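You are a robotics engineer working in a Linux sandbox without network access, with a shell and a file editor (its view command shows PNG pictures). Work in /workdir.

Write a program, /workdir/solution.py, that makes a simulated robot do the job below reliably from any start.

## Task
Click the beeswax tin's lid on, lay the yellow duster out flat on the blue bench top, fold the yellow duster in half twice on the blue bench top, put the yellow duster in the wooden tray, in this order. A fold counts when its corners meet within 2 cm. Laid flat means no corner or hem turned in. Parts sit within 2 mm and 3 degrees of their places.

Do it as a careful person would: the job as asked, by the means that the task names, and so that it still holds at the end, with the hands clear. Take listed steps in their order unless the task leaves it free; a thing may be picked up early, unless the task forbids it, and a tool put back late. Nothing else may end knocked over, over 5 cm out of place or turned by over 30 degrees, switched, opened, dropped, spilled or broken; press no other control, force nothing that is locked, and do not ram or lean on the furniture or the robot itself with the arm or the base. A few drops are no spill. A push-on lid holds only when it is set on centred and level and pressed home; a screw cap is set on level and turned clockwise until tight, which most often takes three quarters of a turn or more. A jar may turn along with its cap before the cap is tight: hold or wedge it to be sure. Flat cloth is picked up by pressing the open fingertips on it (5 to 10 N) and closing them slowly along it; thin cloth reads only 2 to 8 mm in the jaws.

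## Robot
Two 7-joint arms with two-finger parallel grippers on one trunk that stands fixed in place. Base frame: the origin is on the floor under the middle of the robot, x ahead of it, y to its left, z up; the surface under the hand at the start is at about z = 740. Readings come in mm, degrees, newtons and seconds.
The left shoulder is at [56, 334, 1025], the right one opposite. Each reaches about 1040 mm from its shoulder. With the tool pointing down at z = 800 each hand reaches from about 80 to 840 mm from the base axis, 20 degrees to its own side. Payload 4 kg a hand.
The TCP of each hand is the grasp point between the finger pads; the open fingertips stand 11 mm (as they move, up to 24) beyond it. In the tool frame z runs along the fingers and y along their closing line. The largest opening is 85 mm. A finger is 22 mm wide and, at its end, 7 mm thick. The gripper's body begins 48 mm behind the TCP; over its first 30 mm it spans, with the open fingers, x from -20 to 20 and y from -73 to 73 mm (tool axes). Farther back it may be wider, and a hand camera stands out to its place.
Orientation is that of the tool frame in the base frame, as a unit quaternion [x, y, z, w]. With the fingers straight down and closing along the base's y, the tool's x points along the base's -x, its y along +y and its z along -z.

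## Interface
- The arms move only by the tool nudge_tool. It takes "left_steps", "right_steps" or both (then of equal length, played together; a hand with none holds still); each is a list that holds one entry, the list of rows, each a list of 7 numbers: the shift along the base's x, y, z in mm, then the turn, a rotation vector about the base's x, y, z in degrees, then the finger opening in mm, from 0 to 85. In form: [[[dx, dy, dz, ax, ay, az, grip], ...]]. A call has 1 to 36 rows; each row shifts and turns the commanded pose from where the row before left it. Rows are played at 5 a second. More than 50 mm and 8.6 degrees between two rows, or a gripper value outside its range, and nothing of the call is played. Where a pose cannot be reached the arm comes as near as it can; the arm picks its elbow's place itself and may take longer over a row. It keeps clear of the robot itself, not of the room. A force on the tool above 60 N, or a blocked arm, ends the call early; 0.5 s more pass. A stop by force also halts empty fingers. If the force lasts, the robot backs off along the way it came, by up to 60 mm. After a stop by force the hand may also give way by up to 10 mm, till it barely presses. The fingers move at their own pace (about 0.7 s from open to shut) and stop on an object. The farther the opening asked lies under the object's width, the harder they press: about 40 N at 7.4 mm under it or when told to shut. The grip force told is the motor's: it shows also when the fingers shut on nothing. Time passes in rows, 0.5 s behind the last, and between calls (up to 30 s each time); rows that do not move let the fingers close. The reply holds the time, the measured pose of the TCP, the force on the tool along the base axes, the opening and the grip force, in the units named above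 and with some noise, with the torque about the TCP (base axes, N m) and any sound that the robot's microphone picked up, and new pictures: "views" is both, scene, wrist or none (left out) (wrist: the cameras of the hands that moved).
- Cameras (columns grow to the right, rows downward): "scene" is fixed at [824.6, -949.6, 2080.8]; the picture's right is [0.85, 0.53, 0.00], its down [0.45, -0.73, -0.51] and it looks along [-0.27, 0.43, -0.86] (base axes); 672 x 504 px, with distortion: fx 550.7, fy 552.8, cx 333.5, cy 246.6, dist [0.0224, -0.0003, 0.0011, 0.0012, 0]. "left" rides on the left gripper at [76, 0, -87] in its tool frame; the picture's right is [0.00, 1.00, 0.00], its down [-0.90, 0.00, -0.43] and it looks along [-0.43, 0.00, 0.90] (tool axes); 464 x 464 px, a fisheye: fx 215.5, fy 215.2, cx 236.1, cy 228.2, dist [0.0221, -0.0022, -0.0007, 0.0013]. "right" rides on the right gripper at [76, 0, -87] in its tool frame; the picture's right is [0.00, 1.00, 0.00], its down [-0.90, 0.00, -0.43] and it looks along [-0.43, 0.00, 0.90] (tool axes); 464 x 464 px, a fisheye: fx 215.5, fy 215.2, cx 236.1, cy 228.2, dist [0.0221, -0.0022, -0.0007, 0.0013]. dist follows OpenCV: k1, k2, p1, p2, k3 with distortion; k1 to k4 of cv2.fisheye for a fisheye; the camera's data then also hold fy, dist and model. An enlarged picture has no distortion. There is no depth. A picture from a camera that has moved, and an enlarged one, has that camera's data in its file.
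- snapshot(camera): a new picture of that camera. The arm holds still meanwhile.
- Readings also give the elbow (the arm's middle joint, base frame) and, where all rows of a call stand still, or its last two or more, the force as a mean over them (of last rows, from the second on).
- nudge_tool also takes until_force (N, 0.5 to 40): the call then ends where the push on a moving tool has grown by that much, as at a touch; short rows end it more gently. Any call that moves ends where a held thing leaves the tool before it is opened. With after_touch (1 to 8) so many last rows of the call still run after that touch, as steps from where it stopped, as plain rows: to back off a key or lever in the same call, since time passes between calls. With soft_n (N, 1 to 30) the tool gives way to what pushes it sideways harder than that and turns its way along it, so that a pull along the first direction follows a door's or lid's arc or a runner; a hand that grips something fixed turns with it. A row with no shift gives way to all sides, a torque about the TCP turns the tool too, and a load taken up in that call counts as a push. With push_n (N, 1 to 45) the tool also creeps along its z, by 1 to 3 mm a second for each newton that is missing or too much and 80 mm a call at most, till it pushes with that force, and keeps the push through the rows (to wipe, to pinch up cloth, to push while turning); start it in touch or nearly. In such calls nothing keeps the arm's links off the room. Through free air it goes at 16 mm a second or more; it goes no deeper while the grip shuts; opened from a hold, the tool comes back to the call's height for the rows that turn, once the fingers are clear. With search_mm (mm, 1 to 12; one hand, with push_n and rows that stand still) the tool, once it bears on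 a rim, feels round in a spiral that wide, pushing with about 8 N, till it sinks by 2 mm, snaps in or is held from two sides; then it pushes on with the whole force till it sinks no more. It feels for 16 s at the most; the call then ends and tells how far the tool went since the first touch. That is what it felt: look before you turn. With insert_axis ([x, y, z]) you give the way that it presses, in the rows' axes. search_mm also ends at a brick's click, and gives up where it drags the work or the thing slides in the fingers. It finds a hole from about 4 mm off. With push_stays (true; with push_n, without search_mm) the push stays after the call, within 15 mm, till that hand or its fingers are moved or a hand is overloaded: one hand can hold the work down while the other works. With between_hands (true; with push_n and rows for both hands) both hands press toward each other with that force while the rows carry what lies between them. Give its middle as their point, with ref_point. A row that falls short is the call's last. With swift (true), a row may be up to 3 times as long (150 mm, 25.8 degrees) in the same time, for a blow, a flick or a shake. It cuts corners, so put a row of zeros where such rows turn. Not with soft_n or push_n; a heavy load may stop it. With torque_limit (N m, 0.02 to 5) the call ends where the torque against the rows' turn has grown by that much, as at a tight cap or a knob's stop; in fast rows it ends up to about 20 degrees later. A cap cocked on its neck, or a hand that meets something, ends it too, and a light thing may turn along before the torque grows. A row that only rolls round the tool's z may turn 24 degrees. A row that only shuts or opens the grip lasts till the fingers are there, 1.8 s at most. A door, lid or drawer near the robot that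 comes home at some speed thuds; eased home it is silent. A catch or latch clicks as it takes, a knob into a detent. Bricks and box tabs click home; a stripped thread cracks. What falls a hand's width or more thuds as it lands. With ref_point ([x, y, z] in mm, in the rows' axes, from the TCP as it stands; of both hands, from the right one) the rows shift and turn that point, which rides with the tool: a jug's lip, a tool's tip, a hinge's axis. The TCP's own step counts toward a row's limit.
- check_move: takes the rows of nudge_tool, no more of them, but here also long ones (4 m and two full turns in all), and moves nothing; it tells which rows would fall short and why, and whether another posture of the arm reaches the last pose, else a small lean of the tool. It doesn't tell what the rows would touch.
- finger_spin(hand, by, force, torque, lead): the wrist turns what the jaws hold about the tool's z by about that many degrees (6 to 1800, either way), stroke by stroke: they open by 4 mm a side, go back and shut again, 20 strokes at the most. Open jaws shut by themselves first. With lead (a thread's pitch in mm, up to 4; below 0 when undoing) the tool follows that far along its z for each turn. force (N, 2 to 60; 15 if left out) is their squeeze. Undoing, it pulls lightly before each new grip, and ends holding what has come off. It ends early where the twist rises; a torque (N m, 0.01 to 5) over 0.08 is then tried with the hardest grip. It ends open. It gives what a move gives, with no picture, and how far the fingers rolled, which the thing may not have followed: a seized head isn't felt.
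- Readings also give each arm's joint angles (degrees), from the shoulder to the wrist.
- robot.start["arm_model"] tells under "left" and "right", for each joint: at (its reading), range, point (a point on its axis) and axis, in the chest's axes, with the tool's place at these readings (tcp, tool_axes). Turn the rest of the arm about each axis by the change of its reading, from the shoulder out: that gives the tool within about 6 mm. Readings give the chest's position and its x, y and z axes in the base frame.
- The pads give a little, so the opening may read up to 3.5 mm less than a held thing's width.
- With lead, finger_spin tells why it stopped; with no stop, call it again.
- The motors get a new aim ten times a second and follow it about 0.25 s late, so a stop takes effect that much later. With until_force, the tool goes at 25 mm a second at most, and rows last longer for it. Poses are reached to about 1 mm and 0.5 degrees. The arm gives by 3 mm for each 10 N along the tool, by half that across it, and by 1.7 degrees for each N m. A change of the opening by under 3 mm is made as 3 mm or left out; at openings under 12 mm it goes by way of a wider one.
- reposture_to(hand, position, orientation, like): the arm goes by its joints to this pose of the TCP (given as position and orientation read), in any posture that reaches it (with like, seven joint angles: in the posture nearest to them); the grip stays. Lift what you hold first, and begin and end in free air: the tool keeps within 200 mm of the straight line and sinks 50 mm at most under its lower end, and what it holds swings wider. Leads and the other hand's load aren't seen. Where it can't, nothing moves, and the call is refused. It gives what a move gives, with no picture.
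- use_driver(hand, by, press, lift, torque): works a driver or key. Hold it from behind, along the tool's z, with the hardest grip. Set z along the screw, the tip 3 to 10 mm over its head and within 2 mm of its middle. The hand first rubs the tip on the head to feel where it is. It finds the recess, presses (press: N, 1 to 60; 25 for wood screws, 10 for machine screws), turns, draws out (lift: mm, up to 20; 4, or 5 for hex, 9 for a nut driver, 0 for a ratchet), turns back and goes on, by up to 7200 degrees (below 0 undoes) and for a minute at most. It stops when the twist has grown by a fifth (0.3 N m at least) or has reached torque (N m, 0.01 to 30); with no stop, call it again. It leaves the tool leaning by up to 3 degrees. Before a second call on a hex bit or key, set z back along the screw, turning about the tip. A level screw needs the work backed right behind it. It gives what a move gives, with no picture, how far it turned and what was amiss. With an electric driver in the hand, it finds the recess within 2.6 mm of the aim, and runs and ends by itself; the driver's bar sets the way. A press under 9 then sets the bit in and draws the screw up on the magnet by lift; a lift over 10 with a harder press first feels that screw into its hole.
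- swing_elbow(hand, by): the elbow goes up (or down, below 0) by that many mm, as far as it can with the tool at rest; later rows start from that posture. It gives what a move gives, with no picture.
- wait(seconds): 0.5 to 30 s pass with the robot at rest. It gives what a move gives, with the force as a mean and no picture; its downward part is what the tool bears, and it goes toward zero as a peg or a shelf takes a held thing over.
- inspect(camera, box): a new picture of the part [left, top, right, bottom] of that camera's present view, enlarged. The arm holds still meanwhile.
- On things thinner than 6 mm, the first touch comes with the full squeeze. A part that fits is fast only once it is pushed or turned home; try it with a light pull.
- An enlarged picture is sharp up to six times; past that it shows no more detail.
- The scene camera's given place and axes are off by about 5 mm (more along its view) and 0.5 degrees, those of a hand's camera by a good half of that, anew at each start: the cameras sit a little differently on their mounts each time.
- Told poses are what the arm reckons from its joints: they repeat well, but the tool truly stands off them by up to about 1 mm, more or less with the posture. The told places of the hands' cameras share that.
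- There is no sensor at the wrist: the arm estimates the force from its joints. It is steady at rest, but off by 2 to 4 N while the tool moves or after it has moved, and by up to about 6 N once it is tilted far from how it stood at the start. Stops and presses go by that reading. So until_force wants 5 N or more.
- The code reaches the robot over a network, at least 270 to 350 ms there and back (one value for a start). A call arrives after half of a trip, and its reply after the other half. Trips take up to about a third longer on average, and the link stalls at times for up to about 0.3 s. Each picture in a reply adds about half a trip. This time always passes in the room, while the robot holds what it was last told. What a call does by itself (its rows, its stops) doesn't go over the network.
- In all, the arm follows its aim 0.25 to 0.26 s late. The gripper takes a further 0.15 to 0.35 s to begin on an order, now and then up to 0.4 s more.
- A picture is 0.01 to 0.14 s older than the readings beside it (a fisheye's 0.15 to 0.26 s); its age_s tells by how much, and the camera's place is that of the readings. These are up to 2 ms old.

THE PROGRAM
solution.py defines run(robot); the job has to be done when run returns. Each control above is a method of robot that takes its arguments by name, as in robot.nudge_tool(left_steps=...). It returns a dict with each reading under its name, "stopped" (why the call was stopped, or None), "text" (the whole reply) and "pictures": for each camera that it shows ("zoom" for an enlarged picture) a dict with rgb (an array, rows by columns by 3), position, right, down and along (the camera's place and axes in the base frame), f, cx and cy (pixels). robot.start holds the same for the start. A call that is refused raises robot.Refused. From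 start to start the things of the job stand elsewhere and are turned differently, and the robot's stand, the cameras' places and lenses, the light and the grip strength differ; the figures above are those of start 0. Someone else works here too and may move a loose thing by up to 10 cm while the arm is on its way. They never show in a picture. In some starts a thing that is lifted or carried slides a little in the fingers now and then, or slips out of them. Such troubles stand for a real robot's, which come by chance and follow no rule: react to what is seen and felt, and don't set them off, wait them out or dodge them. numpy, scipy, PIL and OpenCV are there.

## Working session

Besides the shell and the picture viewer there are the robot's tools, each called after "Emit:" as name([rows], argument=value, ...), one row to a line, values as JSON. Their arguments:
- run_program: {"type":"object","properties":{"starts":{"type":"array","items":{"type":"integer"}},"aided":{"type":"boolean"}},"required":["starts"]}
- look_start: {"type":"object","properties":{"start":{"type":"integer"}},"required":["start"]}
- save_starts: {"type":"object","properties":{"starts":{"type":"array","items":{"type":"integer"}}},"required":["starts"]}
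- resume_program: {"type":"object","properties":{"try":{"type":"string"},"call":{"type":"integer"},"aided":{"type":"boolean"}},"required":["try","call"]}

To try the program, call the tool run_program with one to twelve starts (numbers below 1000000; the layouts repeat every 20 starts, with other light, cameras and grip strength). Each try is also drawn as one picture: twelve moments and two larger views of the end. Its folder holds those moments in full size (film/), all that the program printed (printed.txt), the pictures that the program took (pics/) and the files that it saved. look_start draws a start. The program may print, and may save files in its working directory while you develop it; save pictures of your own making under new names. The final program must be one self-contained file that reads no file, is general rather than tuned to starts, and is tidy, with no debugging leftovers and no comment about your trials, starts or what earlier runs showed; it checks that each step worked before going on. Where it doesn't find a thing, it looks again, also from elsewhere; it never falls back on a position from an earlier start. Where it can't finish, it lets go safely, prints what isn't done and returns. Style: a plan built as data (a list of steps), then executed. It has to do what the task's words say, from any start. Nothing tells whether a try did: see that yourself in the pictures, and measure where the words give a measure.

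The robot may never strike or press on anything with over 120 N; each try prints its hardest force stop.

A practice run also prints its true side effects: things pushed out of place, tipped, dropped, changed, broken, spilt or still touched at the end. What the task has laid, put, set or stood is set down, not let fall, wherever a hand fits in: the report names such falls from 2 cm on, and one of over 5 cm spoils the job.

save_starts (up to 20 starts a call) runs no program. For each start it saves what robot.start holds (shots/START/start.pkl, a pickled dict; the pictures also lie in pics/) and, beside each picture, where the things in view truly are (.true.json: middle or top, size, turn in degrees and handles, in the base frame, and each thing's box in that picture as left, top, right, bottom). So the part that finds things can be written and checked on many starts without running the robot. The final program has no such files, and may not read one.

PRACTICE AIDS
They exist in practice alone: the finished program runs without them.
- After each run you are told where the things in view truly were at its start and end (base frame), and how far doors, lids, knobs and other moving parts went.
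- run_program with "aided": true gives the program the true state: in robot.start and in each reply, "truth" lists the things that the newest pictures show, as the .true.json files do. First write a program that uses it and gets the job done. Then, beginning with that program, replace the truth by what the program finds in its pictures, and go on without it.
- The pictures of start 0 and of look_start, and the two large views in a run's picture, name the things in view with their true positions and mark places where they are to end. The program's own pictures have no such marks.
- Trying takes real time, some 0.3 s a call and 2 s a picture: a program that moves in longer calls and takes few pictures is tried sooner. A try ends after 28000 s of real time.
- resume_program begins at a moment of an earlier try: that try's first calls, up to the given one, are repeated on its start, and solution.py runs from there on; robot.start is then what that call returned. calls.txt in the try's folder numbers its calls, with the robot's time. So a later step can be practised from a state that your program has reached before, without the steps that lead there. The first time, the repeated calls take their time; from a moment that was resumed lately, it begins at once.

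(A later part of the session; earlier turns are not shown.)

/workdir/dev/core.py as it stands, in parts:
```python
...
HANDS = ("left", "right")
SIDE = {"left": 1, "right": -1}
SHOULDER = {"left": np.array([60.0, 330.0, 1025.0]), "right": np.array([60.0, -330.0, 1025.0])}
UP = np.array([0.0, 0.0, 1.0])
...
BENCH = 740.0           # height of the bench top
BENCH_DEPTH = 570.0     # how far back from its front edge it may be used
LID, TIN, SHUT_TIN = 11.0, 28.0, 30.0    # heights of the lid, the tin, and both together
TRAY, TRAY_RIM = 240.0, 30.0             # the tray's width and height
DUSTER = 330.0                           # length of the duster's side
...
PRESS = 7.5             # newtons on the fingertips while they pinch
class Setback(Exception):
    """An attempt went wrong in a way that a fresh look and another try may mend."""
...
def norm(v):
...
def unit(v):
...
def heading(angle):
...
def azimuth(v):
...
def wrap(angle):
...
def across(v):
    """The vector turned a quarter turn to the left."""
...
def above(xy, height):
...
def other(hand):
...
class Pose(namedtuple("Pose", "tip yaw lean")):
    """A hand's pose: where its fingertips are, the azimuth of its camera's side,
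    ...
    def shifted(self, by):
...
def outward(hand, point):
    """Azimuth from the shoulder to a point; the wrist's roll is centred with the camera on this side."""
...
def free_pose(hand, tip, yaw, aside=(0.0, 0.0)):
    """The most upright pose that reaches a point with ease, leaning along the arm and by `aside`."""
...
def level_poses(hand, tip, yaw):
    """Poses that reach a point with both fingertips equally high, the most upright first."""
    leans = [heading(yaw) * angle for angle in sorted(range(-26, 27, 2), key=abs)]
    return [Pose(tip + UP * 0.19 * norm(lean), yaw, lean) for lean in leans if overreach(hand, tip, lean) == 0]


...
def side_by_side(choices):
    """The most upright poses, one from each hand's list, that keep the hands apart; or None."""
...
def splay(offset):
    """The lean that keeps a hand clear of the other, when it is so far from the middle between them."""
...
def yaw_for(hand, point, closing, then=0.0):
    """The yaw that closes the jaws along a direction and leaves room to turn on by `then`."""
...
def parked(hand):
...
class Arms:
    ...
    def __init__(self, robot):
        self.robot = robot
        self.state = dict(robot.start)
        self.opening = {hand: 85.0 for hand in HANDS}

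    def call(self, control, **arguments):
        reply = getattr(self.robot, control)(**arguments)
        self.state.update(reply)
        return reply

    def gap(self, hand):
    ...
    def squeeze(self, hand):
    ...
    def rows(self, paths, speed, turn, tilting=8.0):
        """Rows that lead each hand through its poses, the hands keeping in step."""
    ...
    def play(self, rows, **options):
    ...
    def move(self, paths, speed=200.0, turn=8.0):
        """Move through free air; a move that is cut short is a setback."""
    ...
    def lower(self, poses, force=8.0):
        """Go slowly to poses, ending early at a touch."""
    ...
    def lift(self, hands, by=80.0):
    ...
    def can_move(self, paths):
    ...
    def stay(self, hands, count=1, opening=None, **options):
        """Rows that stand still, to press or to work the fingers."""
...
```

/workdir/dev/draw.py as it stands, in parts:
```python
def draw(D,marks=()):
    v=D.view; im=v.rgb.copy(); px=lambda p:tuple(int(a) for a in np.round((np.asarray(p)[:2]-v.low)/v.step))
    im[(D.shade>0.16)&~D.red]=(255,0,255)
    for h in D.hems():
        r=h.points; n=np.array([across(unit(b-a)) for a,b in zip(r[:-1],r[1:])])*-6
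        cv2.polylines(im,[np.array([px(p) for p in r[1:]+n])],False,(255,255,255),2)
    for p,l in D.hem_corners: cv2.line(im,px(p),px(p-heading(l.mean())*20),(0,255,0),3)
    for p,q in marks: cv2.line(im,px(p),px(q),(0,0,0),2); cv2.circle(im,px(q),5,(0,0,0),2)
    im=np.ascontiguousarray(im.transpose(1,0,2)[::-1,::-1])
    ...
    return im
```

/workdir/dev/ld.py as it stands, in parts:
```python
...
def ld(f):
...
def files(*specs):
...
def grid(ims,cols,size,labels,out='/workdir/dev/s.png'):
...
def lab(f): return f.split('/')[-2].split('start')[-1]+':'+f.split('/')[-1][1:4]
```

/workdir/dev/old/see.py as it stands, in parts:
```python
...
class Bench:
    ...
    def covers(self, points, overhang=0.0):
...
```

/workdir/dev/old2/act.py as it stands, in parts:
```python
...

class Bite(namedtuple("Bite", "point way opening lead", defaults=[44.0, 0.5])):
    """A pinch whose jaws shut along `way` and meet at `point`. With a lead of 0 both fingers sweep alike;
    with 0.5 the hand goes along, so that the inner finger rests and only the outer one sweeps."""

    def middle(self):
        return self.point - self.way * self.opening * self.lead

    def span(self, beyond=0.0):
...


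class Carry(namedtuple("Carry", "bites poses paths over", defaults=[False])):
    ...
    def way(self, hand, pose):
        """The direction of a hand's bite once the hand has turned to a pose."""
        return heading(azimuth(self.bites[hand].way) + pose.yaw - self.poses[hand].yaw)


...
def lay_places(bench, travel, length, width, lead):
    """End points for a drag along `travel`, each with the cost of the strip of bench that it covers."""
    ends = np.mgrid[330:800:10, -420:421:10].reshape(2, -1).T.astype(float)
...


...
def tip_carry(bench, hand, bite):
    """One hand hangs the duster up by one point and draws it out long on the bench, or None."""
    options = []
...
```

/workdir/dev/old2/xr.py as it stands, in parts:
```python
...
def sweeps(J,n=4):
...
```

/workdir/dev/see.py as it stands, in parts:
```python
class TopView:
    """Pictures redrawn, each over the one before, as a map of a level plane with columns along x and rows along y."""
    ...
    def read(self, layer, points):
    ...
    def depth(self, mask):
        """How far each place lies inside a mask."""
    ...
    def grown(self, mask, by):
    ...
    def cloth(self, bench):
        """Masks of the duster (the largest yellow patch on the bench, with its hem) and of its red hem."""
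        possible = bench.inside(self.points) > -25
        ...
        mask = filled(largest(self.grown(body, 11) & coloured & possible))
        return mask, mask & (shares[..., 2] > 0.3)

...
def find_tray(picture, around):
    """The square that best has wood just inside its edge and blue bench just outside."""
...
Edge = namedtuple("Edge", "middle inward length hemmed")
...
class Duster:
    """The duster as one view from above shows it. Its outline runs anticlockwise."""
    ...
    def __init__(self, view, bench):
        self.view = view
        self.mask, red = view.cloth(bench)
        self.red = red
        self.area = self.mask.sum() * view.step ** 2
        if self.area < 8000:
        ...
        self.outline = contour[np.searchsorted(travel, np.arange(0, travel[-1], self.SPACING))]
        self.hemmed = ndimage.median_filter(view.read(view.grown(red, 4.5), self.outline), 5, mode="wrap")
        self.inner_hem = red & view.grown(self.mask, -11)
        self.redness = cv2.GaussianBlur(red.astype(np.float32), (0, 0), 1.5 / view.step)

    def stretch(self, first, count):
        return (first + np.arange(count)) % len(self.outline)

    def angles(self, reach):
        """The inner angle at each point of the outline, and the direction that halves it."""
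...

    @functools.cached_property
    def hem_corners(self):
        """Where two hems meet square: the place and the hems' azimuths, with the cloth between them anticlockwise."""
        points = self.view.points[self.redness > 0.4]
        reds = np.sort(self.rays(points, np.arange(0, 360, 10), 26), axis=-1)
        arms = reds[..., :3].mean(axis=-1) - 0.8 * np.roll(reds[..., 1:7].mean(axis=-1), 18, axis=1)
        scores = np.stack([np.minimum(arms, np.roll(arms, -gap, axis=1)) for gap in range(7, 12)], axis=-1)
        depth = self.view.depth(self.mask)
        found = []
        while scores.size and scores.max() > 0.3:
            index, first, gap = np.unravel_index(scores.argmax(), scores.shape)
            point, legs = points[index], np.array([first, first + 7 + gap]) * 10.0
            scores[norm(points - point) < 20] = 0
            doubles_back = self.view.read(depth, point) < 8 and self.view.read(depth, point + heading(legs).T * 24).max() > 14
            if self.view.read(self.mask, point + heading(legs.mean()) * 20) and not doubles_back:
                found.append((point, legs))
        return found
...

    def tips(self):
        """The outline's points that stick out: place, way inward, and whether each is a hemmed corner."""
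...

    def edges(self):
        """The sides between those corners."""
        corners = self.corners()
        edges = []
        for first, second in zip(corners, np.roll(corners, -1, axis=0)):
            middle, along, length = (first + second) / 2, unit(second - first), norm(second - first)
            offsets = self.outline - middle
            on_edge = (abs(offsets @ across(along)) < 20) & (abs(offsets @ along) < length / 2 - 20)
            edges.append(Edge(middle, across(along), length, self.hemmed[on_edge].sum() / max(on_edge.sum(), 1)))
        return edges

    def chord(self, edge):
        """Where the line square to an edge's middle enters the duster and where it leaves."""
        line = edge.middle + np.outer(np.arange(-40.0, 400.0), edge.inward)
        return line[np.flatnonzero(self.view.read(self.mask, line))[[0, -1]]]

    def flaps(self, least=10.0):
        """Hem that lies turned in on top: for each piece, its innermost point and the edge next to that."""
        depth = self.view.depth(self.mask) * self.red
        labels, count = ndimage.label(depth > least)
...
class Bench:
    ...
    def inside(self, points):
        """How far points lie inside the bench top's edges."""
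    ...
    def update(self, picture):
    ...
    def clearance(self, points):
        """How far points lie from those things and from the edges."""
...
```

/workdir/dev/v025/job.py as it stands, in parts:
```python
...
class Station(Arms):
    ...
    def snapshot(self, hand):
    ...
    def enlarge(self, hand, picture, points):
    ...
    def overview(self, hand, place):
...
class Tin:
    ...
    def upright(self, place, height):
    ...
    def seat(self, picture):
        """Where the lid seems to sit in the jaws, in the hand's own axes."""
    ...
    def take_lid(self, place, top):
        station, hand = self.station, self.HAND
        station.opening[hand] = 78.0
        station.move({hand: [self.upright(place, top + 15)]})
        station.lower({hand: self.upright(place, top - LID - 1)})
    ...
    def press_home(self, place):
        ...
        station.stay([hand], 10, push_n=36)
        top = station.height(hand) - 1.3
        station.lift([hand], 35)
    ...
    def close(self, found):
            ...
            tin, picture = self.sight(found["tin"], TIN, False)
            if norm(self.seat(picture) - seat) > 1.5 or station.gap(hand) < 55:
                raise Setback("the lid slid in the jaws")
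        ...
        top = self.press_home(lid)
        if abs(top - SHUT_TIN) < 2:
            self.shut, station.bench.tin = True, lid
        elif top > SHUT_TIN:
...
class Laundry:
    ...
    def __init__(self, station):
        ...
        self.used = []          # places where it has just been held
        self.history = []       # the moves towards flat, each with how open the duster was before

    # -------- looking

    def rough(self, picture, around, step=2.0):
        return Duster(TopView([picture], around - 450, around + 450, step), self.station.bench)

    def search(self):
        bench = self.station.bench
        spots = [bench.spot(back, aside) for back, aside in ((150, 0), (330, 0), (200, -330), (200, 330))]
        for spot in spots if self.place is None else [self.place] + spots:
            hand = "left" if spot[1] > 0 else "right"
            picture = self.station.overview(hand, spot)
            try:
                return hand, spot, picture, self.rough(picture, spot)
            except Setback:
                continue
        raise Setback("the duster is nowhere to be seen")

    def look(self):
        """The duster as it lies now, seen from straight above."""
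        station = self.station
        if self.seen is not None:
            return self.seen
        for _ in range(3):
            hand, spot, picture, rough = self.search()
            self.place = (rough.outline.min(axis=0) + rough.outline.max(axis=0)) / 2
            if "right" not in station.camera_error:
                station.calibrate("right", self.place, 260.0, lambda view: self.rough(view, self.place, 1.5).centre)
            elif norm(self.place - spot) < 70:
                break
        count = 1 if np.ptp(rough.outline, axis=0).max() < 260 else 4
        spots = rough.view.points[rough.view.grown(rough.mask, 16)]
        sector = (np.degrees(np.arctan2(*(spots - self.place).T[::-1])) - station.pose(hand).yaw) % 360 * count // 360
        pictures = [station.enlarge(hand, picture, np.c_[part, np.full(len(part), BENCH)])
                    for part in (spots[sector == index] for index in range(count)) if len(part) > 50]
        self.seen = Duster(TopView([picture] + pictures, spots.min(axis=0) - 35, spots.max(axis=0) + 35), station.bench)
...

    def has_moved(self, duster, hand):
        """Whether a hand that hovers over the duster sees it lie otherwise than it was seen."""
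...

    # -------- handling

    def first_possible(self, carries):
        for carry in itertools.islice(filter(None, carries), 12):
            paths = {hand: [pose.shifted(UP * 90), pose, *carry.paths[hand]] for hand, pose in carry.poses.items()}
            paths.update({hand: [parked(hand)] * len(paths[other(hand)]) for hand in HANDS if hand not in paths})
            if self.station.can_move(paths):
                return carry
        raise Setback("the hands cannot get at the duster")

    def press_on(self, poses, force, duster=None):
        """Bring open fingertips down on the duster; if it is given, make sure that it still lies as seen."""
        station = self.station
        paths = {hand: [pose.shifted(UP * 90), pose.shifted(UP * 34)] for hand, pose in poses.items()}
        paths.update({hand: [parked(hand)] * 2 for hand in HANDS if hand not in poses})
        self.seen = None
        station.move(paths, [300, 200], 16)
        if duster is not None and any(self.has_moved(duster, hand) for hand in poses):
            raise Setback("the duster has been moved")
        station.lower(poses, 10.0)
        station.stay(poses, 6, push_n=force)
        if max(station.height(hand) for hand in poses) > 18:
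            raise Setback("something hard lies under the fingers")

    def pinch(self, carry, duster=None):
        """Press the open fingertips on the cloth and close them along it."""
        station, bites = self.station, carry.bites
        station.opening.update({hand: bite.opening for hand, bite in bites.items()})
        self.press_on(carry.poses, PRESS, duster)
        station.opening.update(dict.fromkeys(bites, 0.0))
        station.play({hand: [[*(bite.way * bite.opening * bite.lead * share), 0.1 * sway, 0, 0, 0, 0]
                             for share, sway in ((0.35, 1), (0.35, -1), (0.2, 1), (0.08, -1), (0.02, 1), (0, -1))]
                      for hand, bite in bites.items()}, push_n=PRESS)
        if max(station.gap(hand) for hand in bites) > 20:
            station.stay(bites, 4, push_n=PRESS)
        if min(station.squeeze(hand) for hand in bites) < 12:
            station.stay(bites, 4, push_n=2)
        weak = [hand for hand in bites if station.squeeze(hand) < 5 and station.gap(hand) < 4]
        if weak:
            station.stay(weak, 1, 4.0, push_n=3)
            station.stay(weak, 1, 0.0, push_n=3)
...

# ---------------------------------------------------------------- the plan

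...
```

View /workdir/dev/s.png

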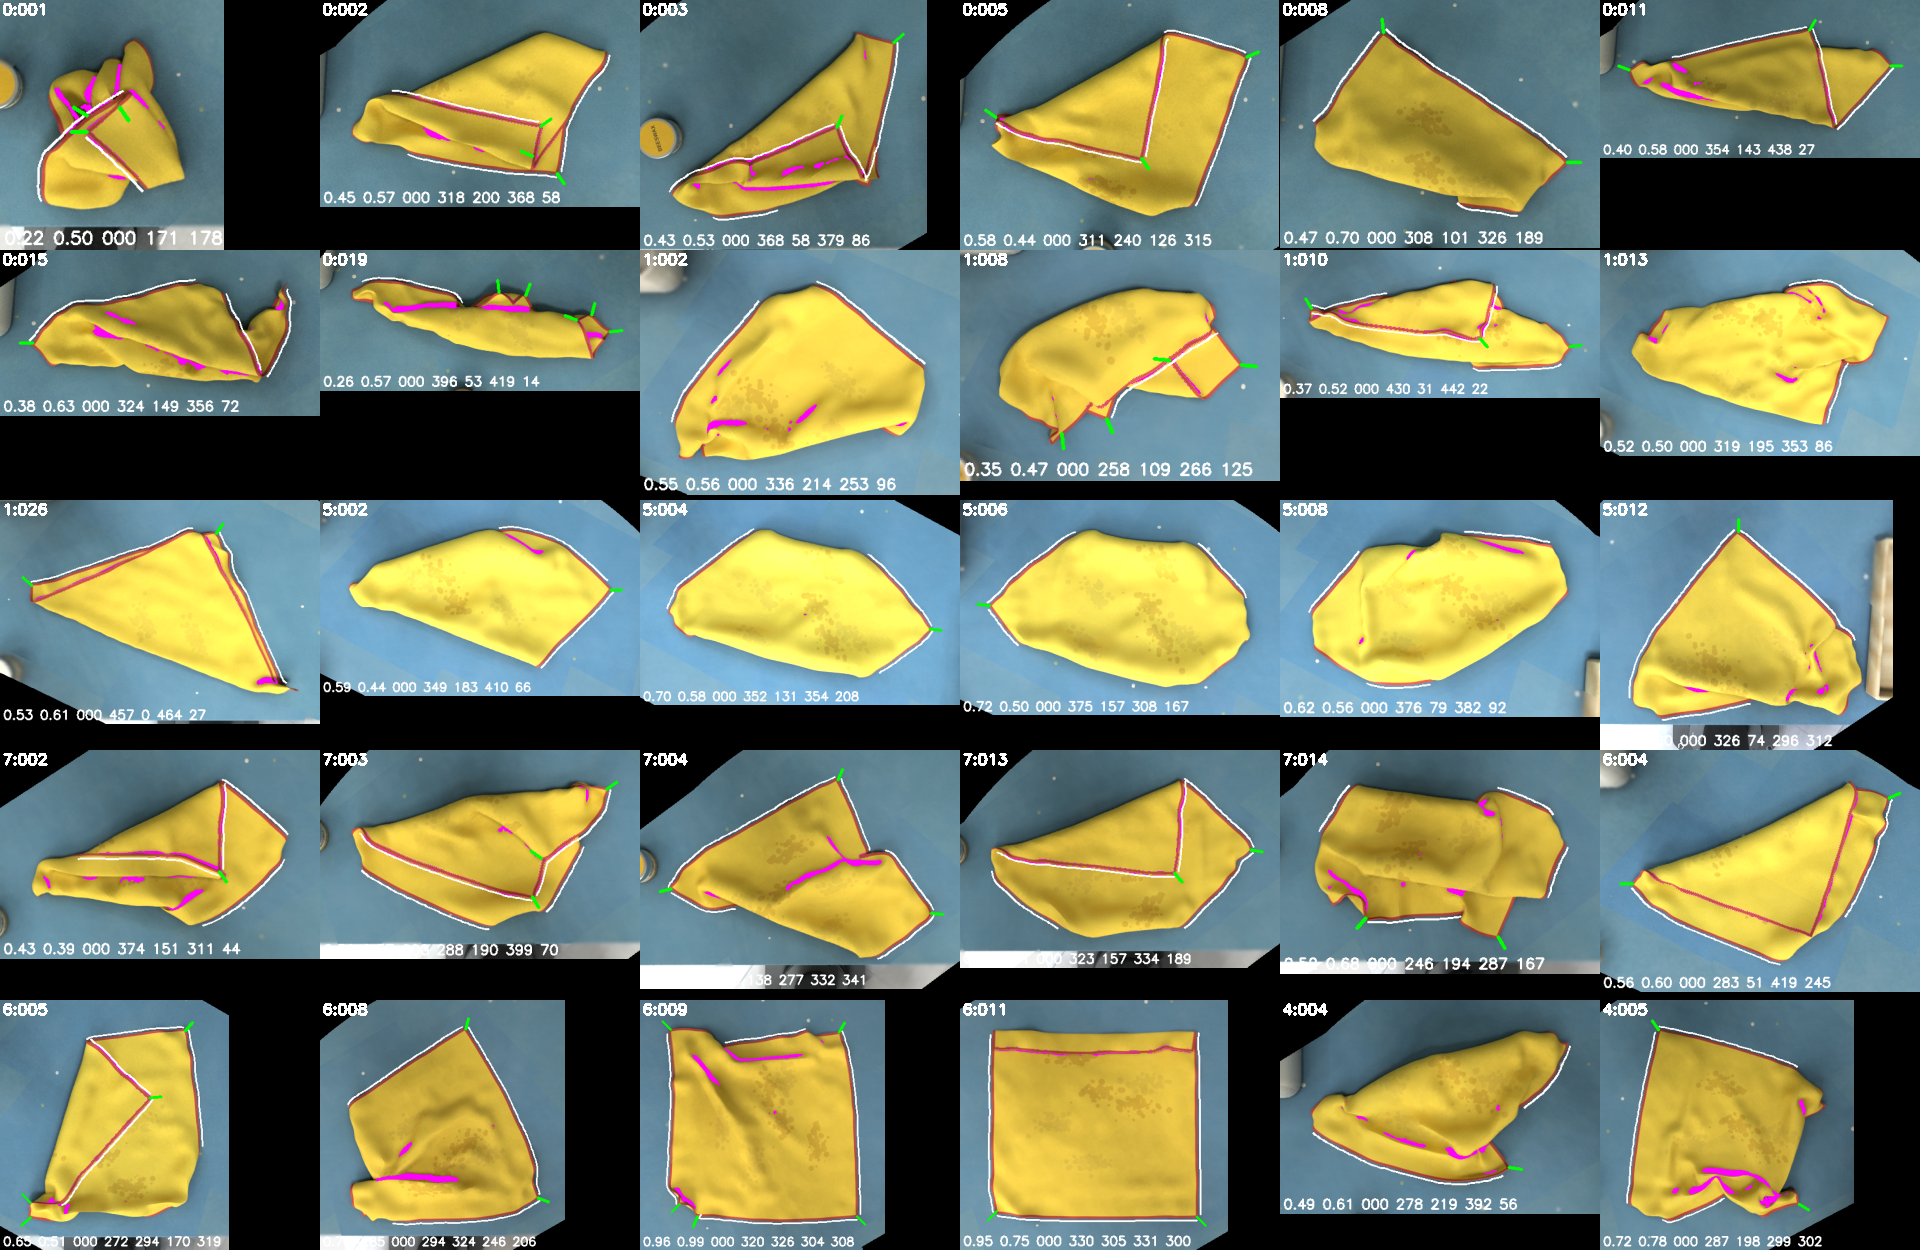

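```bash
cd /workdir/dev; python3 - <<'E'
s=open('see.py').read()
s=s.replace('''        """Masks of the duster (the largest yellow patch on the bench, with its hem) and of its red hem."""''','''        """The duster's mask (the largest yellow patch on the bench, with its hem) and how much of the hem's red shows."""''')
s=s.replace("return mask, mask & (shares[..., 2] > 0.3)","return mask, mask * shares[..., 2]")
s=s.replace('''        self.mask, red = view.cloth(bench)
        self.red = red
''','''        self.mask, tint = view.cloth(bench)
        self.red = tint > 0.3
''')
s=s.replace("view.read(view.grown(red, 4.5), self.outline)","view.read(view.grown(self.red, 4.5), self.outline)")
s=s.replace('''        self.inner_hem = red & view.grown(self.mask, -11)
        self.redness = cv2.GaussianBlur(red.astype(np.float32), (0, 0), 1.5 / view.step)
''','''        self.inner_hem = self.red & view.grown(self.mask, -11)
        self.redness = cv2.GaussianBlur(np.clip(4 * tint - 0.5, 0, 1), (0, 0), 1.5 / view.step)
''')
s=s.replace('''    def stretch(self, first, count):
        return (first + np.arange(count)) % len(self.outline)

''','')
a=s.index('    @functools.cached_property\n    def shade'); b=s.index('    def tips(self')
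s=s[:a]+'''    @functools.cached_property
    def seams(self):
        """Where one layer ends on another, as a line of hem or of shadow shows."""
        green = cv2.GaussianBlur(self.view.rgb[..., 1].astype(np.float32), (0, 0), 1.0)
        dark = cv2.morphologyEx(green, cv2.MORPH_BLACKHAT, np.ones((13, 13), np.uint8))
        return (self.red | (dark > 0.16 * (green + dark + 1))) & self.view.grown(self.mask, -7)

    def doubt(self, bite):
        """How much speaks against a bite taking just one layer: seams between the fingers, or a fold close by."""
        patch = bite.span(3, 24)[:, None] + np.outer(np.linspace(-11, 11, 7), across(bite.way))
        crossed = self.view.read(self.seams, patch[3:]).any(axis=0).mean()
        folds = self.outline[~self.hemmed]
        from_fold = norm(bite.span()[:, None] - folds).min(initial=99.0)
        return 90 * crossed + 300 * (1 - self.view.read(self.mask, patch[4:]).mean()) + 1.6 * max(45 - from_fold, 0)

'''+s[b:]
a=s.index('    def edges(self'); b=s.index('    def flaps(self')
s=s[:a]+'''    def edges(self):
        """The sides between those corners, each as the line that its middle part follows."""
        corners = self.corners()
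        edges = []
        for first, second in zip(corners, np.roll(corners, -1, axis=0)):
            middle, along, length = (first + second) / 2, unit(second - first), norm(second - first)
            ahead, inward = (self.outline - middle) @ along, (self.outline - middle) @ across(along)
            on_edge = (abs(inward) < 25) & (abs(ahead) < 0.4 * length)
            slope, offset = np.polyfit(ahead[on_edge], inward[on_edge], 1) if on_edge.sum() > 5 else (0.0, 0.0)
            edges.append(Edge(middle + across(along) * offset, unit(across(along) - along * slope), length,
                              self.hemmed[on_edge].sum() / max(on_edge.sum(), 1)))
        return edges

    def chord(self, point, way):
        """Where a line through a point enters the duster and where it leaves."""
        line = point + np.outer(np.arange(-380.0, 380.0), way)
        return line[np.flatnonzero(self.view.read(self.mask, line))[[0, -1]]]

'''+s[b:]
open('see.py','w').write(s)

s=open('core.py').read()
s=s.replace('''    leans = [heading(yaw) * angle for angle in sorted(range(-26, 27, 2), key=abs)]''','''    leans = [heading(yaw) * angle for angle in sorted(range(-30, 31, 2), key=abs)]''')
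open('core.py','w').write(s)
E
cat > plan.py <<'E'
# ---------------------------------------------------------------- planning the duster's moves

class Bite(namedtuple("Bite", "point way opening lead", defaults=[50.0, 0.5])):
    """A pinch whose jaws shut along `way` and meet at `point`. With a lead of 0 both fingers sweep alike;
    with 0.5 the hand goes along, so that the inner finger rests and only the outer one sweeps."""

    def middle(self):
        return self.point - self.way * self.opening * self.lead

    def span(self, beyond=0.0, count=6):
        return self.middle() + np.outer(np.linspace(-1, 1, count), self.way * (self.opening / 2 + beyond))


class Carry:
    """One or two bites and the way that they go. On the way they turn by `turn`; two hands end
    side by side, `width` apart, with the jaws shutting along x."""

    def __init__(self, bites, turn, width=None):
        self.bites, self.turn = bites, turn
        self.origin = np.mean([bite.point for bite in bites.values()], axis=0)
        self.offsets = {hand: bite.point - self.origin for hand, bite in bites.items()}
        self.width = width or 2 * norm(next(iter(self.offsets.values())))
        self.turns = {hand: turn + ((90 - azimuth(bite.way) - turn) % 180 - 90) * (len(bites) > 1)
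                      for hand, bite in bites.items()}
        self.poses = side_by_side({hand: level_poses(hand, above(bite.middle(), 4 - 0.0014 * bite.opening ** 2),
                                                     yaw_for(hand, bite.middle(), bite.way, self.turns[hand]))
                                   for hand, bite in bites.items()})
        self.route = []     # the hands' poses, one dict after the other
        self.goal = None    # where the duster's middle will be
        self.ahead = None   # the direction of the last drag
        self.over = False   # whether the pinched ridge is to tip over forward, instead of being smoothed out

    def way(self, hand, pose):
        """The direction of a hand's bite once the hand has turned to a pose."""
        return heading(azimuth(self.bites[hand].way) + pose.yaw - self.poses[hand].yaw)

    def places(self, middle, height, share):
        for hand, offset in self.offsets.items():
            reach = norm(offset) + (self.width / 2 - norm(offset)) * share
            offset = reach * heading(azimuth(offset) + self.turn * share)
            centre = outward(hand, middle + offset)
            yaw = np.clip(self.poses[hand].yaw + self.turns[hand] * share, centre - 140, centre + 140)
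            yield hand, above(middle + offset, height), yaw, splay(offset)

    def go(self, middle, height, share=1.0, lean=(0.0, 0.0)):
        """Add a point to the route, with a share of the turn made."""
        self.route.append({hand: free_pose(hand, tip, yaw, aside + lean)
                           for hand, tip, yaw, aside in self.places(middle, height, share)})

    def rise(self, start, heights):
        """Lift the cloth off the bench, and only then take it aside and turn it."""
        for height, share in zip(heights, (0.0, 0.1, 0.55, 1.0)):
            self.go(self.origin + (start - self.origin) * share, height, share)

    def comb(self, bench, y, hanging):
        """Dip the hanging cloth behind the bench's front edge and pull it up over it,
        which strokes its lower corners out straight."""
        for back, height in ((-32, hanging + 40), (-32, max(hanging - 100, 55)), (22, max(hanging - 110, 48))):
            self.go(np.array([bench.front + back, y]), height, lean=(-18.0, 0.0))

    def land(self, end, ahead, over):
        """End the drag. A ridge that is to be smoothed out comes down backwards, so that its free end spreads."""
        self.ahead, self.over = ahead, over
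        last = side_by_side({hand: level_poses(hand, tip, yaw) for hand, tip, yaw, _ in self.places(end, 0.0, 1.0)})
        if last is None:
            return None
        for along, height in ((-20, 28), (0, 8)) if over else ((10, 52), (-12, 10), (0, 4)):
            self.route.append({hand: pose.shifted(np.r_[ahead * along, height]) for hand, pose in last.items()})
        return self


def lay_places(bench, travel, length, width, lead, farthest=740.0):
    """End points for a drag along `travel`, each with the cost of the strip of bench that it covers."""
    ends = np.mgrid[330:800:10, -420:421:10].reshape(2, -1).T.astype(float)
    back, side = (a.ravel() for a in np.meshgrid(np.linspace(-lead, length - lead, 13), np.linspace(-0.5, 0.5, 9)))
    way = heading(travel)
    spots = ends[:, None] - np.outer(back, way) + np.outer(side * width, across(way))
    x, y = spots[..., 0], abs(spots[..., 1] + 20)
    room = bench.room(spots)
    cramped = np.maximum(45 - room, 0) ** 2 + 4000 * (room < 6) + 2 * np.maximum(28 - bench.inside(spots), 0) ** 2
    remote = 0.01 * np.maximum(y - 170, 0) ** 2 + 0.1 * np.maximum(np.maximum(x - farthest, 350 - x), 0) ** 2
    return ends, (cramped + remote).mean(axis=1) + 0.25 * cramped.max(axis=1)


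def hem_carry(bench, bites, width):
    """Both hands hang the duster up by one hem and drag it down flat, towards the robot or away; or None."""
    carry = Carry(bites, wrap(90 - azimuth(bites["left"].point - bites["right"].point)), width)
    if abs(carry.turn) > 110 or carry.poses is None:
        return None
    travel = 180 * (abs(wrap(azimuth(bites["left"].way + bites["right"].way) + carry.turn)) < 90)
    ends, costs = lay_places(bench, travel, DUSTER, DUSTER, 85)
    way, hanging = heading(travel), 290 + (DUSTER - 40 - width) * 0.35
    if travel == 0:
        end = ends[np.argmin(costs + 1e4 * (ends[:, 0] > min(690, bench.front + 455)))]
        carry.rise(np.array([bench.front + 100, end[1]]), (60, 230, hanging + 60, hanging + 60))
        carry.comb(bench, end[1], 290)
    else:
        lengths = np.minimum(min(bench.front + BENCH_DEPTH - 40, 880) - ends[:, 0], 480)
        best = np.argmin(costs + 0.2 * (480 - lengths) + 1e4 * (lengths < 380))
        end = ends[best]
        carry.rise(end - way * lengths[best], (60, 230, hanging + 60, hanging + 45))
        carry.go(end - way * 285, 260)
    carry.go(end - way * 60, 65)
    carry.goal = end - way * 110
    return carry.land(end, way, False)


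def hem_carries(duster, bench):
    """Ways to spread the duster from two bites on one hem, each with how promising it is."""
    for hem in duster.hems():
        along = np.r_[0, np.cumsum(norm(np.diff(hem.points, axis=0)))]
        choices = []
        for index in range(4, len(along) - 4):
            way = across(unit(hem.points[index + 4] - hem.points[index - 4]))
            bite = Bite(hem.points[index] + way * 57, way)
            if min(along[index], along[-1] - along[index]) > 19 and bench.clearance(bite.span(4)).min() > 15:
                at_corner = np.dot(hem.cornered, [along[index] < 40, along[-1] - along[index] < 40])
                choices.append((along[index], 70 * at_corner - duster.doubt(bite), bite))
        pairs = [(b[0] - a[0] + a[1] + b[1], a, b) for a, b in itertools.combinations(choices, 2)
                 if norm(a[2].point - b[2].point) > 112 and a[2].way @ b[2].way > 0.4]
        if pairs:
            promise, first, second = max(pairs, key=lambda pair: pair[0])
            hidden = max(DUSTER - 6 - along[-1], 0) if all(hem.cornered) and along[-1] > 285 else 0
            for bites in ((first[2], second[2]), (second[2], first[2])):
                carry = hem_carry(bench, dict(zip(HANDS, bites)), second[0] - first[0] + hidden - 3)
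                if carry:
                    yield promise - 0.2 * abs(carry.turn) + 15 * carry.ahead[0], carry


def tip_carry(bench, hand, bite, over):
    """One hand hangs the duster up by one point and draws it out long on the bench, or None."""
    options = []
    for travel in range(0, 360, 15):
        ends, costs = lay_places(bench, travel, 470, 220, 75)
        starts = ends - heading(travel) * 480
        far = norm(starts - SHOULDER[hand][:2])
        fits = ((far > 340) & (far < 850) & (norm(ends - SHOULDER[hand][:2]) < 740)
                & (starts[:, 0] > max(bench.front, 300)) & (starts[:, 0] < bench.front + BENCH_DEPTH - 20))
        turn = wrap(travel + 180 * (not over) - azimuth(bite.way))
        costs = costs + 120 * heading(travel)[0] ** 2 + 2 * max(abs(turn) - 110, 0) + 1e4 * ~fits
        options.append((costs.min(), heading(travel), turn, ends[np.argmin(costs)]))
    _, way, turn, end = min(options, key=lambda option: option[0])
    carry = Carry({hand: bite}, turn)
    if carry.poses is None:
        return None
    carry.rise(end - way * 480, (80, 300, 450, 480))
    carry.go(end - way * 50, 60)
    carry.goal = end - way * 170
    return carry.land(end, way, over)


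def tip_carries(duster, bench, avoid, over):
    """Ways to draw the duster out by a corner or by a point that sticks out, the most promising first."""
    tips = duster.tips()
    tips += [(point, heading(legs.mean()), True) for point, legs in duster.hem_corners
             if norm(duster.outline - point).min() > 12]
    choices = []
    for (point, inward, is_corner), swing in itertools.product(tips, (0, 40, -40, 80, -80)):
        way = heading(azimuth(inward) + swing)
        bite = Bite(point + inward * 36 + way * 25, way)
        if bench.clearance(bite.span(4)).min() > 15:
            used = sum(norm(point - place) < 70 for place in avoid)
            choices.append((0.7 * norm(point - duster.centre) + 90 * is_corner - 0.5 * duster.doubt(bite)
                            - 110 * used - 0.7 * abs(swing), bite))
    for _, bite in sorted(choices, key=lambda choice: -choice[0]):
        for hand in sorted(HANDS, key=lambda hand: -SIDE[hand] * bite.point[1]):
            yield tip_carry(bench, hand, bite, over)


def middle_carries(duster, bench):
    """Ways to draw the duster out by its middle, for when no corner or tip will serve."""
    middle = duster.view.points[ndimage.maximum_position(duster.view.depth(duster.mask))]
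    for hand in sorted(HANDS, key=lambda hand: -SIDE[hand] * middle[1]):
        yield tip_carry(bench, hand, Bite(middle, heading(outward(hand, middle) + 90), 50.0, 0.0), False)


def fold_carries(duster, bench, ends, inset):
    """Ways to lay two opposite edges on each other: the hands pinch the line between them near its ends,
    hang both halves from it and draw them down one on the other."""
    way = unit(ends[0].inward - ends[1].inward)
    first, last = duster.chord((ends[0].middle + ends[1].middle) / 2, across(way))
    points = first + across(way) * inset[0], last - across(way) * inset[1]
    for left, right in sorted((points, points[::-1]), key=lambda pair: (pair[1] - pair[0]) @ [-0.3, 1.0]):
        carry = Carry({"left": Bite(left, way, 78.0, 0.0), "right": Bite(right, way, 78.0, 0.0)},
                      wrap(90 - azimuth(left - right)), norm(left - right) - 2)
        if abs(carry.turn) < 125 and carry.poses:
            yield fold_route(bench, carry, norm(last - first))


def fold_route(bench, carry, width):
    ends, costs = lay_places(bench, 0, DUSTER / 2 + 40, width, 55, 600.0)
    lanes = np.linspace(ends * [0, 1] + [bench.front + 20, 0], ends, 6)
    blocked = sum(np.maximum(25 - bench.room(lanes + [0, side * width]), 0).sum(axis=0) for side in (-0.5, -0.4, 0.4, 0.5))
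    end = ends[np.argmin(costs + blocked + 0.02 * norm(ends - [500, -60]))]
    carry.rise(np.array([bench.front + 80, end[1]]), (100, 175, 180, 180))
    carry.comb(bench, end[1], 135)
    carry.goal = end - [50, 0]
    return carry.land(end, heading(0), True)


def first_folds(duster, bench):
    edges = duster.edges()
    for ends in sorted((edges[0::2], edges[1::2]), key=lambda ends: -abs(ends[0].inward[0])):
        yield from fold_carries(duster, bench, ends, (24, 24))


def second_folds(duster, bench):
    edges = duster.edges()
    yield from fold_carries(duster, bench, min(edges[0::2], edges[1::2], key=lambda ends: ends[0].length + ends[1].length), (26, 26))


def tray_carry(duster, tray):
    """The right hand takes the folded duster by its last fold and draws it over the tray's rim, or None."""
    spine = min(duster.edges(), key=lambda edge: edge.inward[0] + 2 * edge.hemmed)
    first, last = duster.chord(spine.middle, spine.inward)
    bite = Bite(first + spine.inward * 42, spine.inward, 52.0)
    hanging = norm(last - bite.point)
    way = heading(tray.yaw - 90)
    carry = Carry({"right": bite}, wrap(azimuth(-way) - azimuth(bite.way)))
    if carry.poses is None:
        return None
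    pose = carry.poses["right"]
    carry.poses["right"] = Pose(pose.tip + UP * 2, pose.yaw, pose.lean + bite.way * 4.5)
    rim = tray.centre - way * TRAY / 2
    end = tray.centre + way * (hanging - norm(last - first) / 2 + 4)
    for point, height, share in ((bite.point, 40, 0), (bite.point + bite.way * 30, hanging + 55, 0),
                                 (rim - way * 50, hanging + 55, 1), (rim - way * 45, hanging + 22, 1),
                                 (rim + way * 20, hanging + 12, 1), (rim + way * 60, 68, 1),
                                 (end - way * 20, 45, 1), (end, 16, 1)):
        carry.go(point, height, share)
    carry.goal, carry.ahead, carry.over = tray.centre, way, True
    return carry

E
python3 - <<'E'
s=open('/workdir/dev/job.py').read()
# ---- tin
s=s.replace("if norm(self.seat(picture) - seat) > 1.5 or","if norm(self.seat(picture) - seat) > 4 or")
s=s.replace("top = station.height(hand) - 1.3","top = station.height(hand)")
s=s.replace('''        if abs(top - SHUT_TIN) < 2:
''','''        if -2 < top - SHUT_TIN < (1.8 if "snap" in station.sounds else 0.9):
''')
s=s.replace('''        station, hand = self.station, self.HAND
        station.move({hand: [self.upright(place, TIN + 14)]})''','''        station, hand = self.station, self.HAND
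        station.sounds = ""
        station.move({hand: [self.upright(place, TIN + 14)]})''')
# ---- laundry
a=s.index('    def search(self)'); b=s.index('    def has_moved')
s=s[:a]+'''    def search(self):
        bench = self.station.bench
        spots = [bench.spot(back, aside) for back, aside in ((150, 0), (330, 0), (200, -330), (200, 330))]
        for spot in spots if self.place is None else [self.place] + spots:
            hand = "left" if spot[1] > -240 else "right"
            picture = self.station.overview(hand, spot)
            with contextlib.suppress(Setback):
                return hand, spot, picture, Duster(TopView([picture], spot - 450, spot + 450, 2.0), bench)
        raise Setback("the duster is nowhere to be seen")

    def look(self):
        """The duster as it lies now, seen from straight above."""
        station = self.station
        if self.seen is not None:
            return self.seen
        for _ in range(3):
            hand, spot, picture, rough = self.search()
            self.place = (rough.outline.min(axis=0) + rough.outline.max(axis=0)) / 2
            if norm(self.place - spot) < 80:
                break
        count = 1 if np.ptp(rough.outline, axis=0).max() < 260 else 4
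        spots = rough.view.points[rough.view.grown(rough.mask, 16)]
        sector = (np.degrees(np.arctan2(*(spots - self.place).T[::-1])) - station.pose(hand).yaw) % 360 * count // 360
        pictures = [station.enlarge(hand, picture, np.c_[part, np.full(len(part), BENCH)])
                    for part in (spots[sector == index] for index in range(count)) if len(part) > 50]
        self.seen = Duster(TopView([picture] + pictures, spots.min(axis=0) - 35, spots.max(axis=0) + 35), station.bench)
        return self.seen

'''+s[b:]
s=s.replace('''    def rough(self, picture, around, step=2.0):
        return Duster(TopView([picture], around - 450, around + 450, step), self.station.bench)

''','')
a=s.index('    # -------- handling'); b=s.index('# ---------------------------------------------------------------- the plan')
s=s[:a]+'''    # -------- handling

    def first_possible(self, carries):
        for carry in itertools.islice(filter(None, carries), 14):
            route = [{hand: pose.shifted(UP * 90) for hand, pose in carry.poses.items()}, carry.poses, *carry.route]
            if self.station.can_move({hand: [poses.get(hand, parked(hand)) for poses in route] for hand in HANDS}):
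                return carry
        raise Setback("the hands cannot get at the duster")

    def press_on(self, carry, duster=None):
        """Bring the open fingertips down on the duster; if it is given, make sure that it still lies as seen."""
        station, poses = self.station, carry.poses
        station.opening.update({hand: bite.opening for hand, bite in carry.bites.items()})
        paths = {hand: [poses[hand].shifted(UP * by) if hand in poses else parked(hand) for by in (90, 36)] for hand in HANDS}
        self.seen = None
        station.move(paths, [300, 200], 16)
        if duster is not None and any(self.has_moved(duster, hand) for hand in poses):
            raise Setback("the duster has been moved")
        station.lower(poses, 10.0)
        station.stay(poses, 5, push_n=PRESS)
        if max(station.height(hand) for hand in poses) > 20:
            raise Setback("something hard lies under the fingers")

    def pinch(self, carry, duster=None, thickest=26.0):
        """Press the open fingertips on the cloth and close them along it."""
        station, bites = self.station, carry.bites
        self.press_on(carry, duster)
        station.opening.update(dict.fromkeys(bites, 0.0))
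        station.play({hand: [[*(bite.way * bite.opening * bite.lead * share), 0.1 * sway, 0, 0, 0, 0]
                             for share, sway in ((0.35, 1), (0.35, -1), (0.2, 1), (0.08, -1), (0.02, 1), (0, -1))]
                      for hand, bite in bites.items()}, push_n=PRESS)
        if max(station.gap(hand) for hand in bites) > 20:
            station.stay(bites, 4, push_n=PRESS)
        if min(station.squeeze(hand) for hand in bites) < 9:
            station.stay(bites, 4, push_n=2)
        weak = [hand for hand in bites if station.squeeze(hand) < 7 and station.gap(hand) < 4]
        if weak:
            station.stay(weak, 1, 4.0, push_n=3)
            station.stay(weak, 1, 0.0, push_n=3)
        if not all(1.0 < station.gap(hand) < thickest for hand in bites):
            self.smooth_out(carry, 0.0)
            raise Setback("the pinch did not take the cloth well")

    def follow(self, route):
        """Carry cloth along a route. If a hand loses its hold, the rest is set down without leaving the bench."""
        station, lead = self.station, next(iter(route[0]))
        for _ in range(5):
            corners = [station.pose(lead).tip] + [poses[lead].tip for poses in route]
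            reply = station.play(station.rows({hand: [poses[hand] for poses in route] for hand in route[0]}, 180.0, 12.0))
            if "left the tool" not in (reply["stopped"] or ""):
                break
            here = station.pose(lead).tip
            route = route[np.argmin([norm(here - a) + norm(here - b) - norm(a - b) for a, b in zip(corners, corners[1:])]):]
            if min(station.gap(hand) for hand in route[0]) < 1.0:
                route = [poses for poses in route[:-1] if poses[lead].tip[0] > station.bench.front + 40] + route[-1:]
        if reply["stopped"]:
            raise Setback(reply["stopped"])

    def smooth_out(self, carry, draw):
        """Open the fingers along the bench and draw them on a little, which smooths the pinched ridge out."""
        station, bites = self.station, carry.bites
        station.stay(bites, 3, push_n=5)
        station.opening.update({hand: bite.opening for hand, bite in bites.items()})
        now = {hand: station.pose(hand) for hand in bites}
        middle = np.mean([pose.tip[:2] for pose in now.values()], axis=0)
        shifts = {hand: unit(pose.tip[:2] - middle) * draw / 6 - carry.way(hand, pose) * (bites[hand].opening * bites[hand].lead + draw)
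                  for hand, pose in now.items()}
        station.play({hand: [[*(shift * share), 0.1 * sway, 0, 0, 0, bites[hand].opening]
                             for share, sway in ((0.25, 1), (0.2, -1), (0.15, 1), (0.15, -1), (0.15, 1), (0.1, -1))]
                      for hand, shift in shifts.items()}, push_n=5)
        station.lift(bites)

    def tip_over(self, carry, rise):
        """Open the fingers just over the bench, and tip the ridge that stood between them forward."""
        station = self.station
        station.opening.update({hand: station.gap(hand) + 28 for hand in carry.bites})
        station.stay(carry.bites)
        ahead = {hand: station.pose(hand).shifted(np.r_[carry.ahead * 45, rise]) for hand in carry.bites}
        station.move({hand: [pose, free_pose(hand, pose.tip + UP * 80, pose.yaw, pose.lean)] for hand, pose in ahead.items()},
                     [80, 200])

    # -------- the steps

    def spread(self, duster):
        """One move towards a flat duster. The longer it has not opened further, the more the choice is varied."""
        bench = self.station.bench
        self.shares.append(duster.area / DUSTER ** 2)
        gains = np.diff(np.maximum.accumulate(self.shares), prepend=0) > 0.03
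        stale = len(gains) - 1 - np.flatnonzero(gains)[-1]
        hems = sorted(((promise + 12 * stale * self.chance.normal(), carry) for promise, carry in hem_carries(duster, bench)),
                      key=lambda entry: -entry[0])
        hems = [carry for promise, carry in hems if promise > 110 + 20 * stale * (self.shares[-1] < 0.75)]
        hidden = self.shares[-1] > 0.4 and duster.inner_hem.sum() < 250
        tips = itertools.islice(filter(None, tip_carries(duster, bench, self.used, hidden)), 6)
        carry = self.first_possible(itertools.chain(hems[:5], tips, middle_carries(duster, bench)))
        self.used += [bite.point for bite in carry.bites.values()]
        self.pinch(carry)
        self.place, self.used = carry.goal, [pose.tip[:2] for pose in carry.route[-1].values()]
        self.follow(carry.route)
        if carry.over:
            self.tip_over(carry, 0.0)
        else:
            self.smooth_out(carry, 28.0)

    def fold(self, duster, carries):
        self.shares.clear()
        carry = self.first_possible(carries(duster, self.station.bench))
        self.pinch(carry, duster, 8.0)
        self.place = carry.goal
        self.follow(carry.route)
        self.tip_over(carry, 6.0)

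    def put_away(self, duster):
        tray = self.find_tray()
        carry = self.first_possible([tray_carry(duster, tray)])
        self.pinch(carry, duster)
        self.follow(carry.route[:3])
        now = find_tray(self.station.snapshot("right"), tray.centre)
        if now.match > 0.35 and norm(now.centre - tray.centre) > 15:
            self.tray, carry = now, tray_carry(duster, now)
        self.place = carry.goal
        self.follow(carry.route[2:])
        self.tip_over(carry, 10.0)


'''+s[b:]
s=s.replace('''        self.history = []       # the moves towards flat, each with how open the duster was before
''','''        self.shares = []        # how open it was before each move towards flat
        self.chance = np.random.default_rng(0)
''')
open('/workdir/dev/job.py','w').write(s)
s=open('/workdir/dev/core.py').read()
s=s.replace('''        self.opening = {hand: 85.0 for hand in HANDS}
''','''        self.opening = {hand: 85.0 for hand in HANDS}
        self.sounds = ""
''')
s=s.replace('''        self.state.update(reply)
''','''        self.state.update(reply)
        self.sounds += "".join(line for line in reply["text"].splitlines() if "heard" in line)
''')
open('/workdir/dev/core.py','w').write(s)
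s=open('/workdir/dev/draw.py').read()
s=s.replace("im[(D.shade>0.16)&~D.red]","im[D.seams&~D.red]")
open('/workdir/dev/draw.py','w').write(s)
E
grep -h heard ../runs/025_start0/log.txt | sort | uniq -c | head
cat > t4.py <<'E'
from ld import *
fs=files(*(sys.argv[1:] or ['025_start0:1,2,3,5,8,11,15,19','025_start1:2,8,10,13,26','025_start5:2,4,6,8,12','025_start7:2,3,4,13,14','025_start6:4,5,8,9,11','025_start4:4,5']))
ims=[];ls=[];t=time.time()
for f in fs:
    D,B,T=ld(f); h=sorted(hem_carries(D,B),key=lambda e:-e[0]); hid=D.area/DUSTER**2>0.4 and D.inner_hem.sum()<250
    if h and h[0][0]>110: c=h[0][1]; l='H%d t%d w%d a%d'%(h[0][0],c.turn,c.width,c.ahead[0])
    else: c=next(filter(None,tip_carries(D,B,[],hid))); l='T%d (%s)'%(hid,h and int(h[0][0]))
    ims.append(draw(D,[(b.span()[0],b.span()[-1]) for b in c.bites.values()])); ls.append(lab(f)+' '+l)
grid(ims,6,(320,250),ls); print((time.time()-t)/len(fs))
E
./mk.sh core.py see.py plan.py job.py draw.py; python3 t4.py
```

```text
      1      > heard: snap
0.9345564762751262
```

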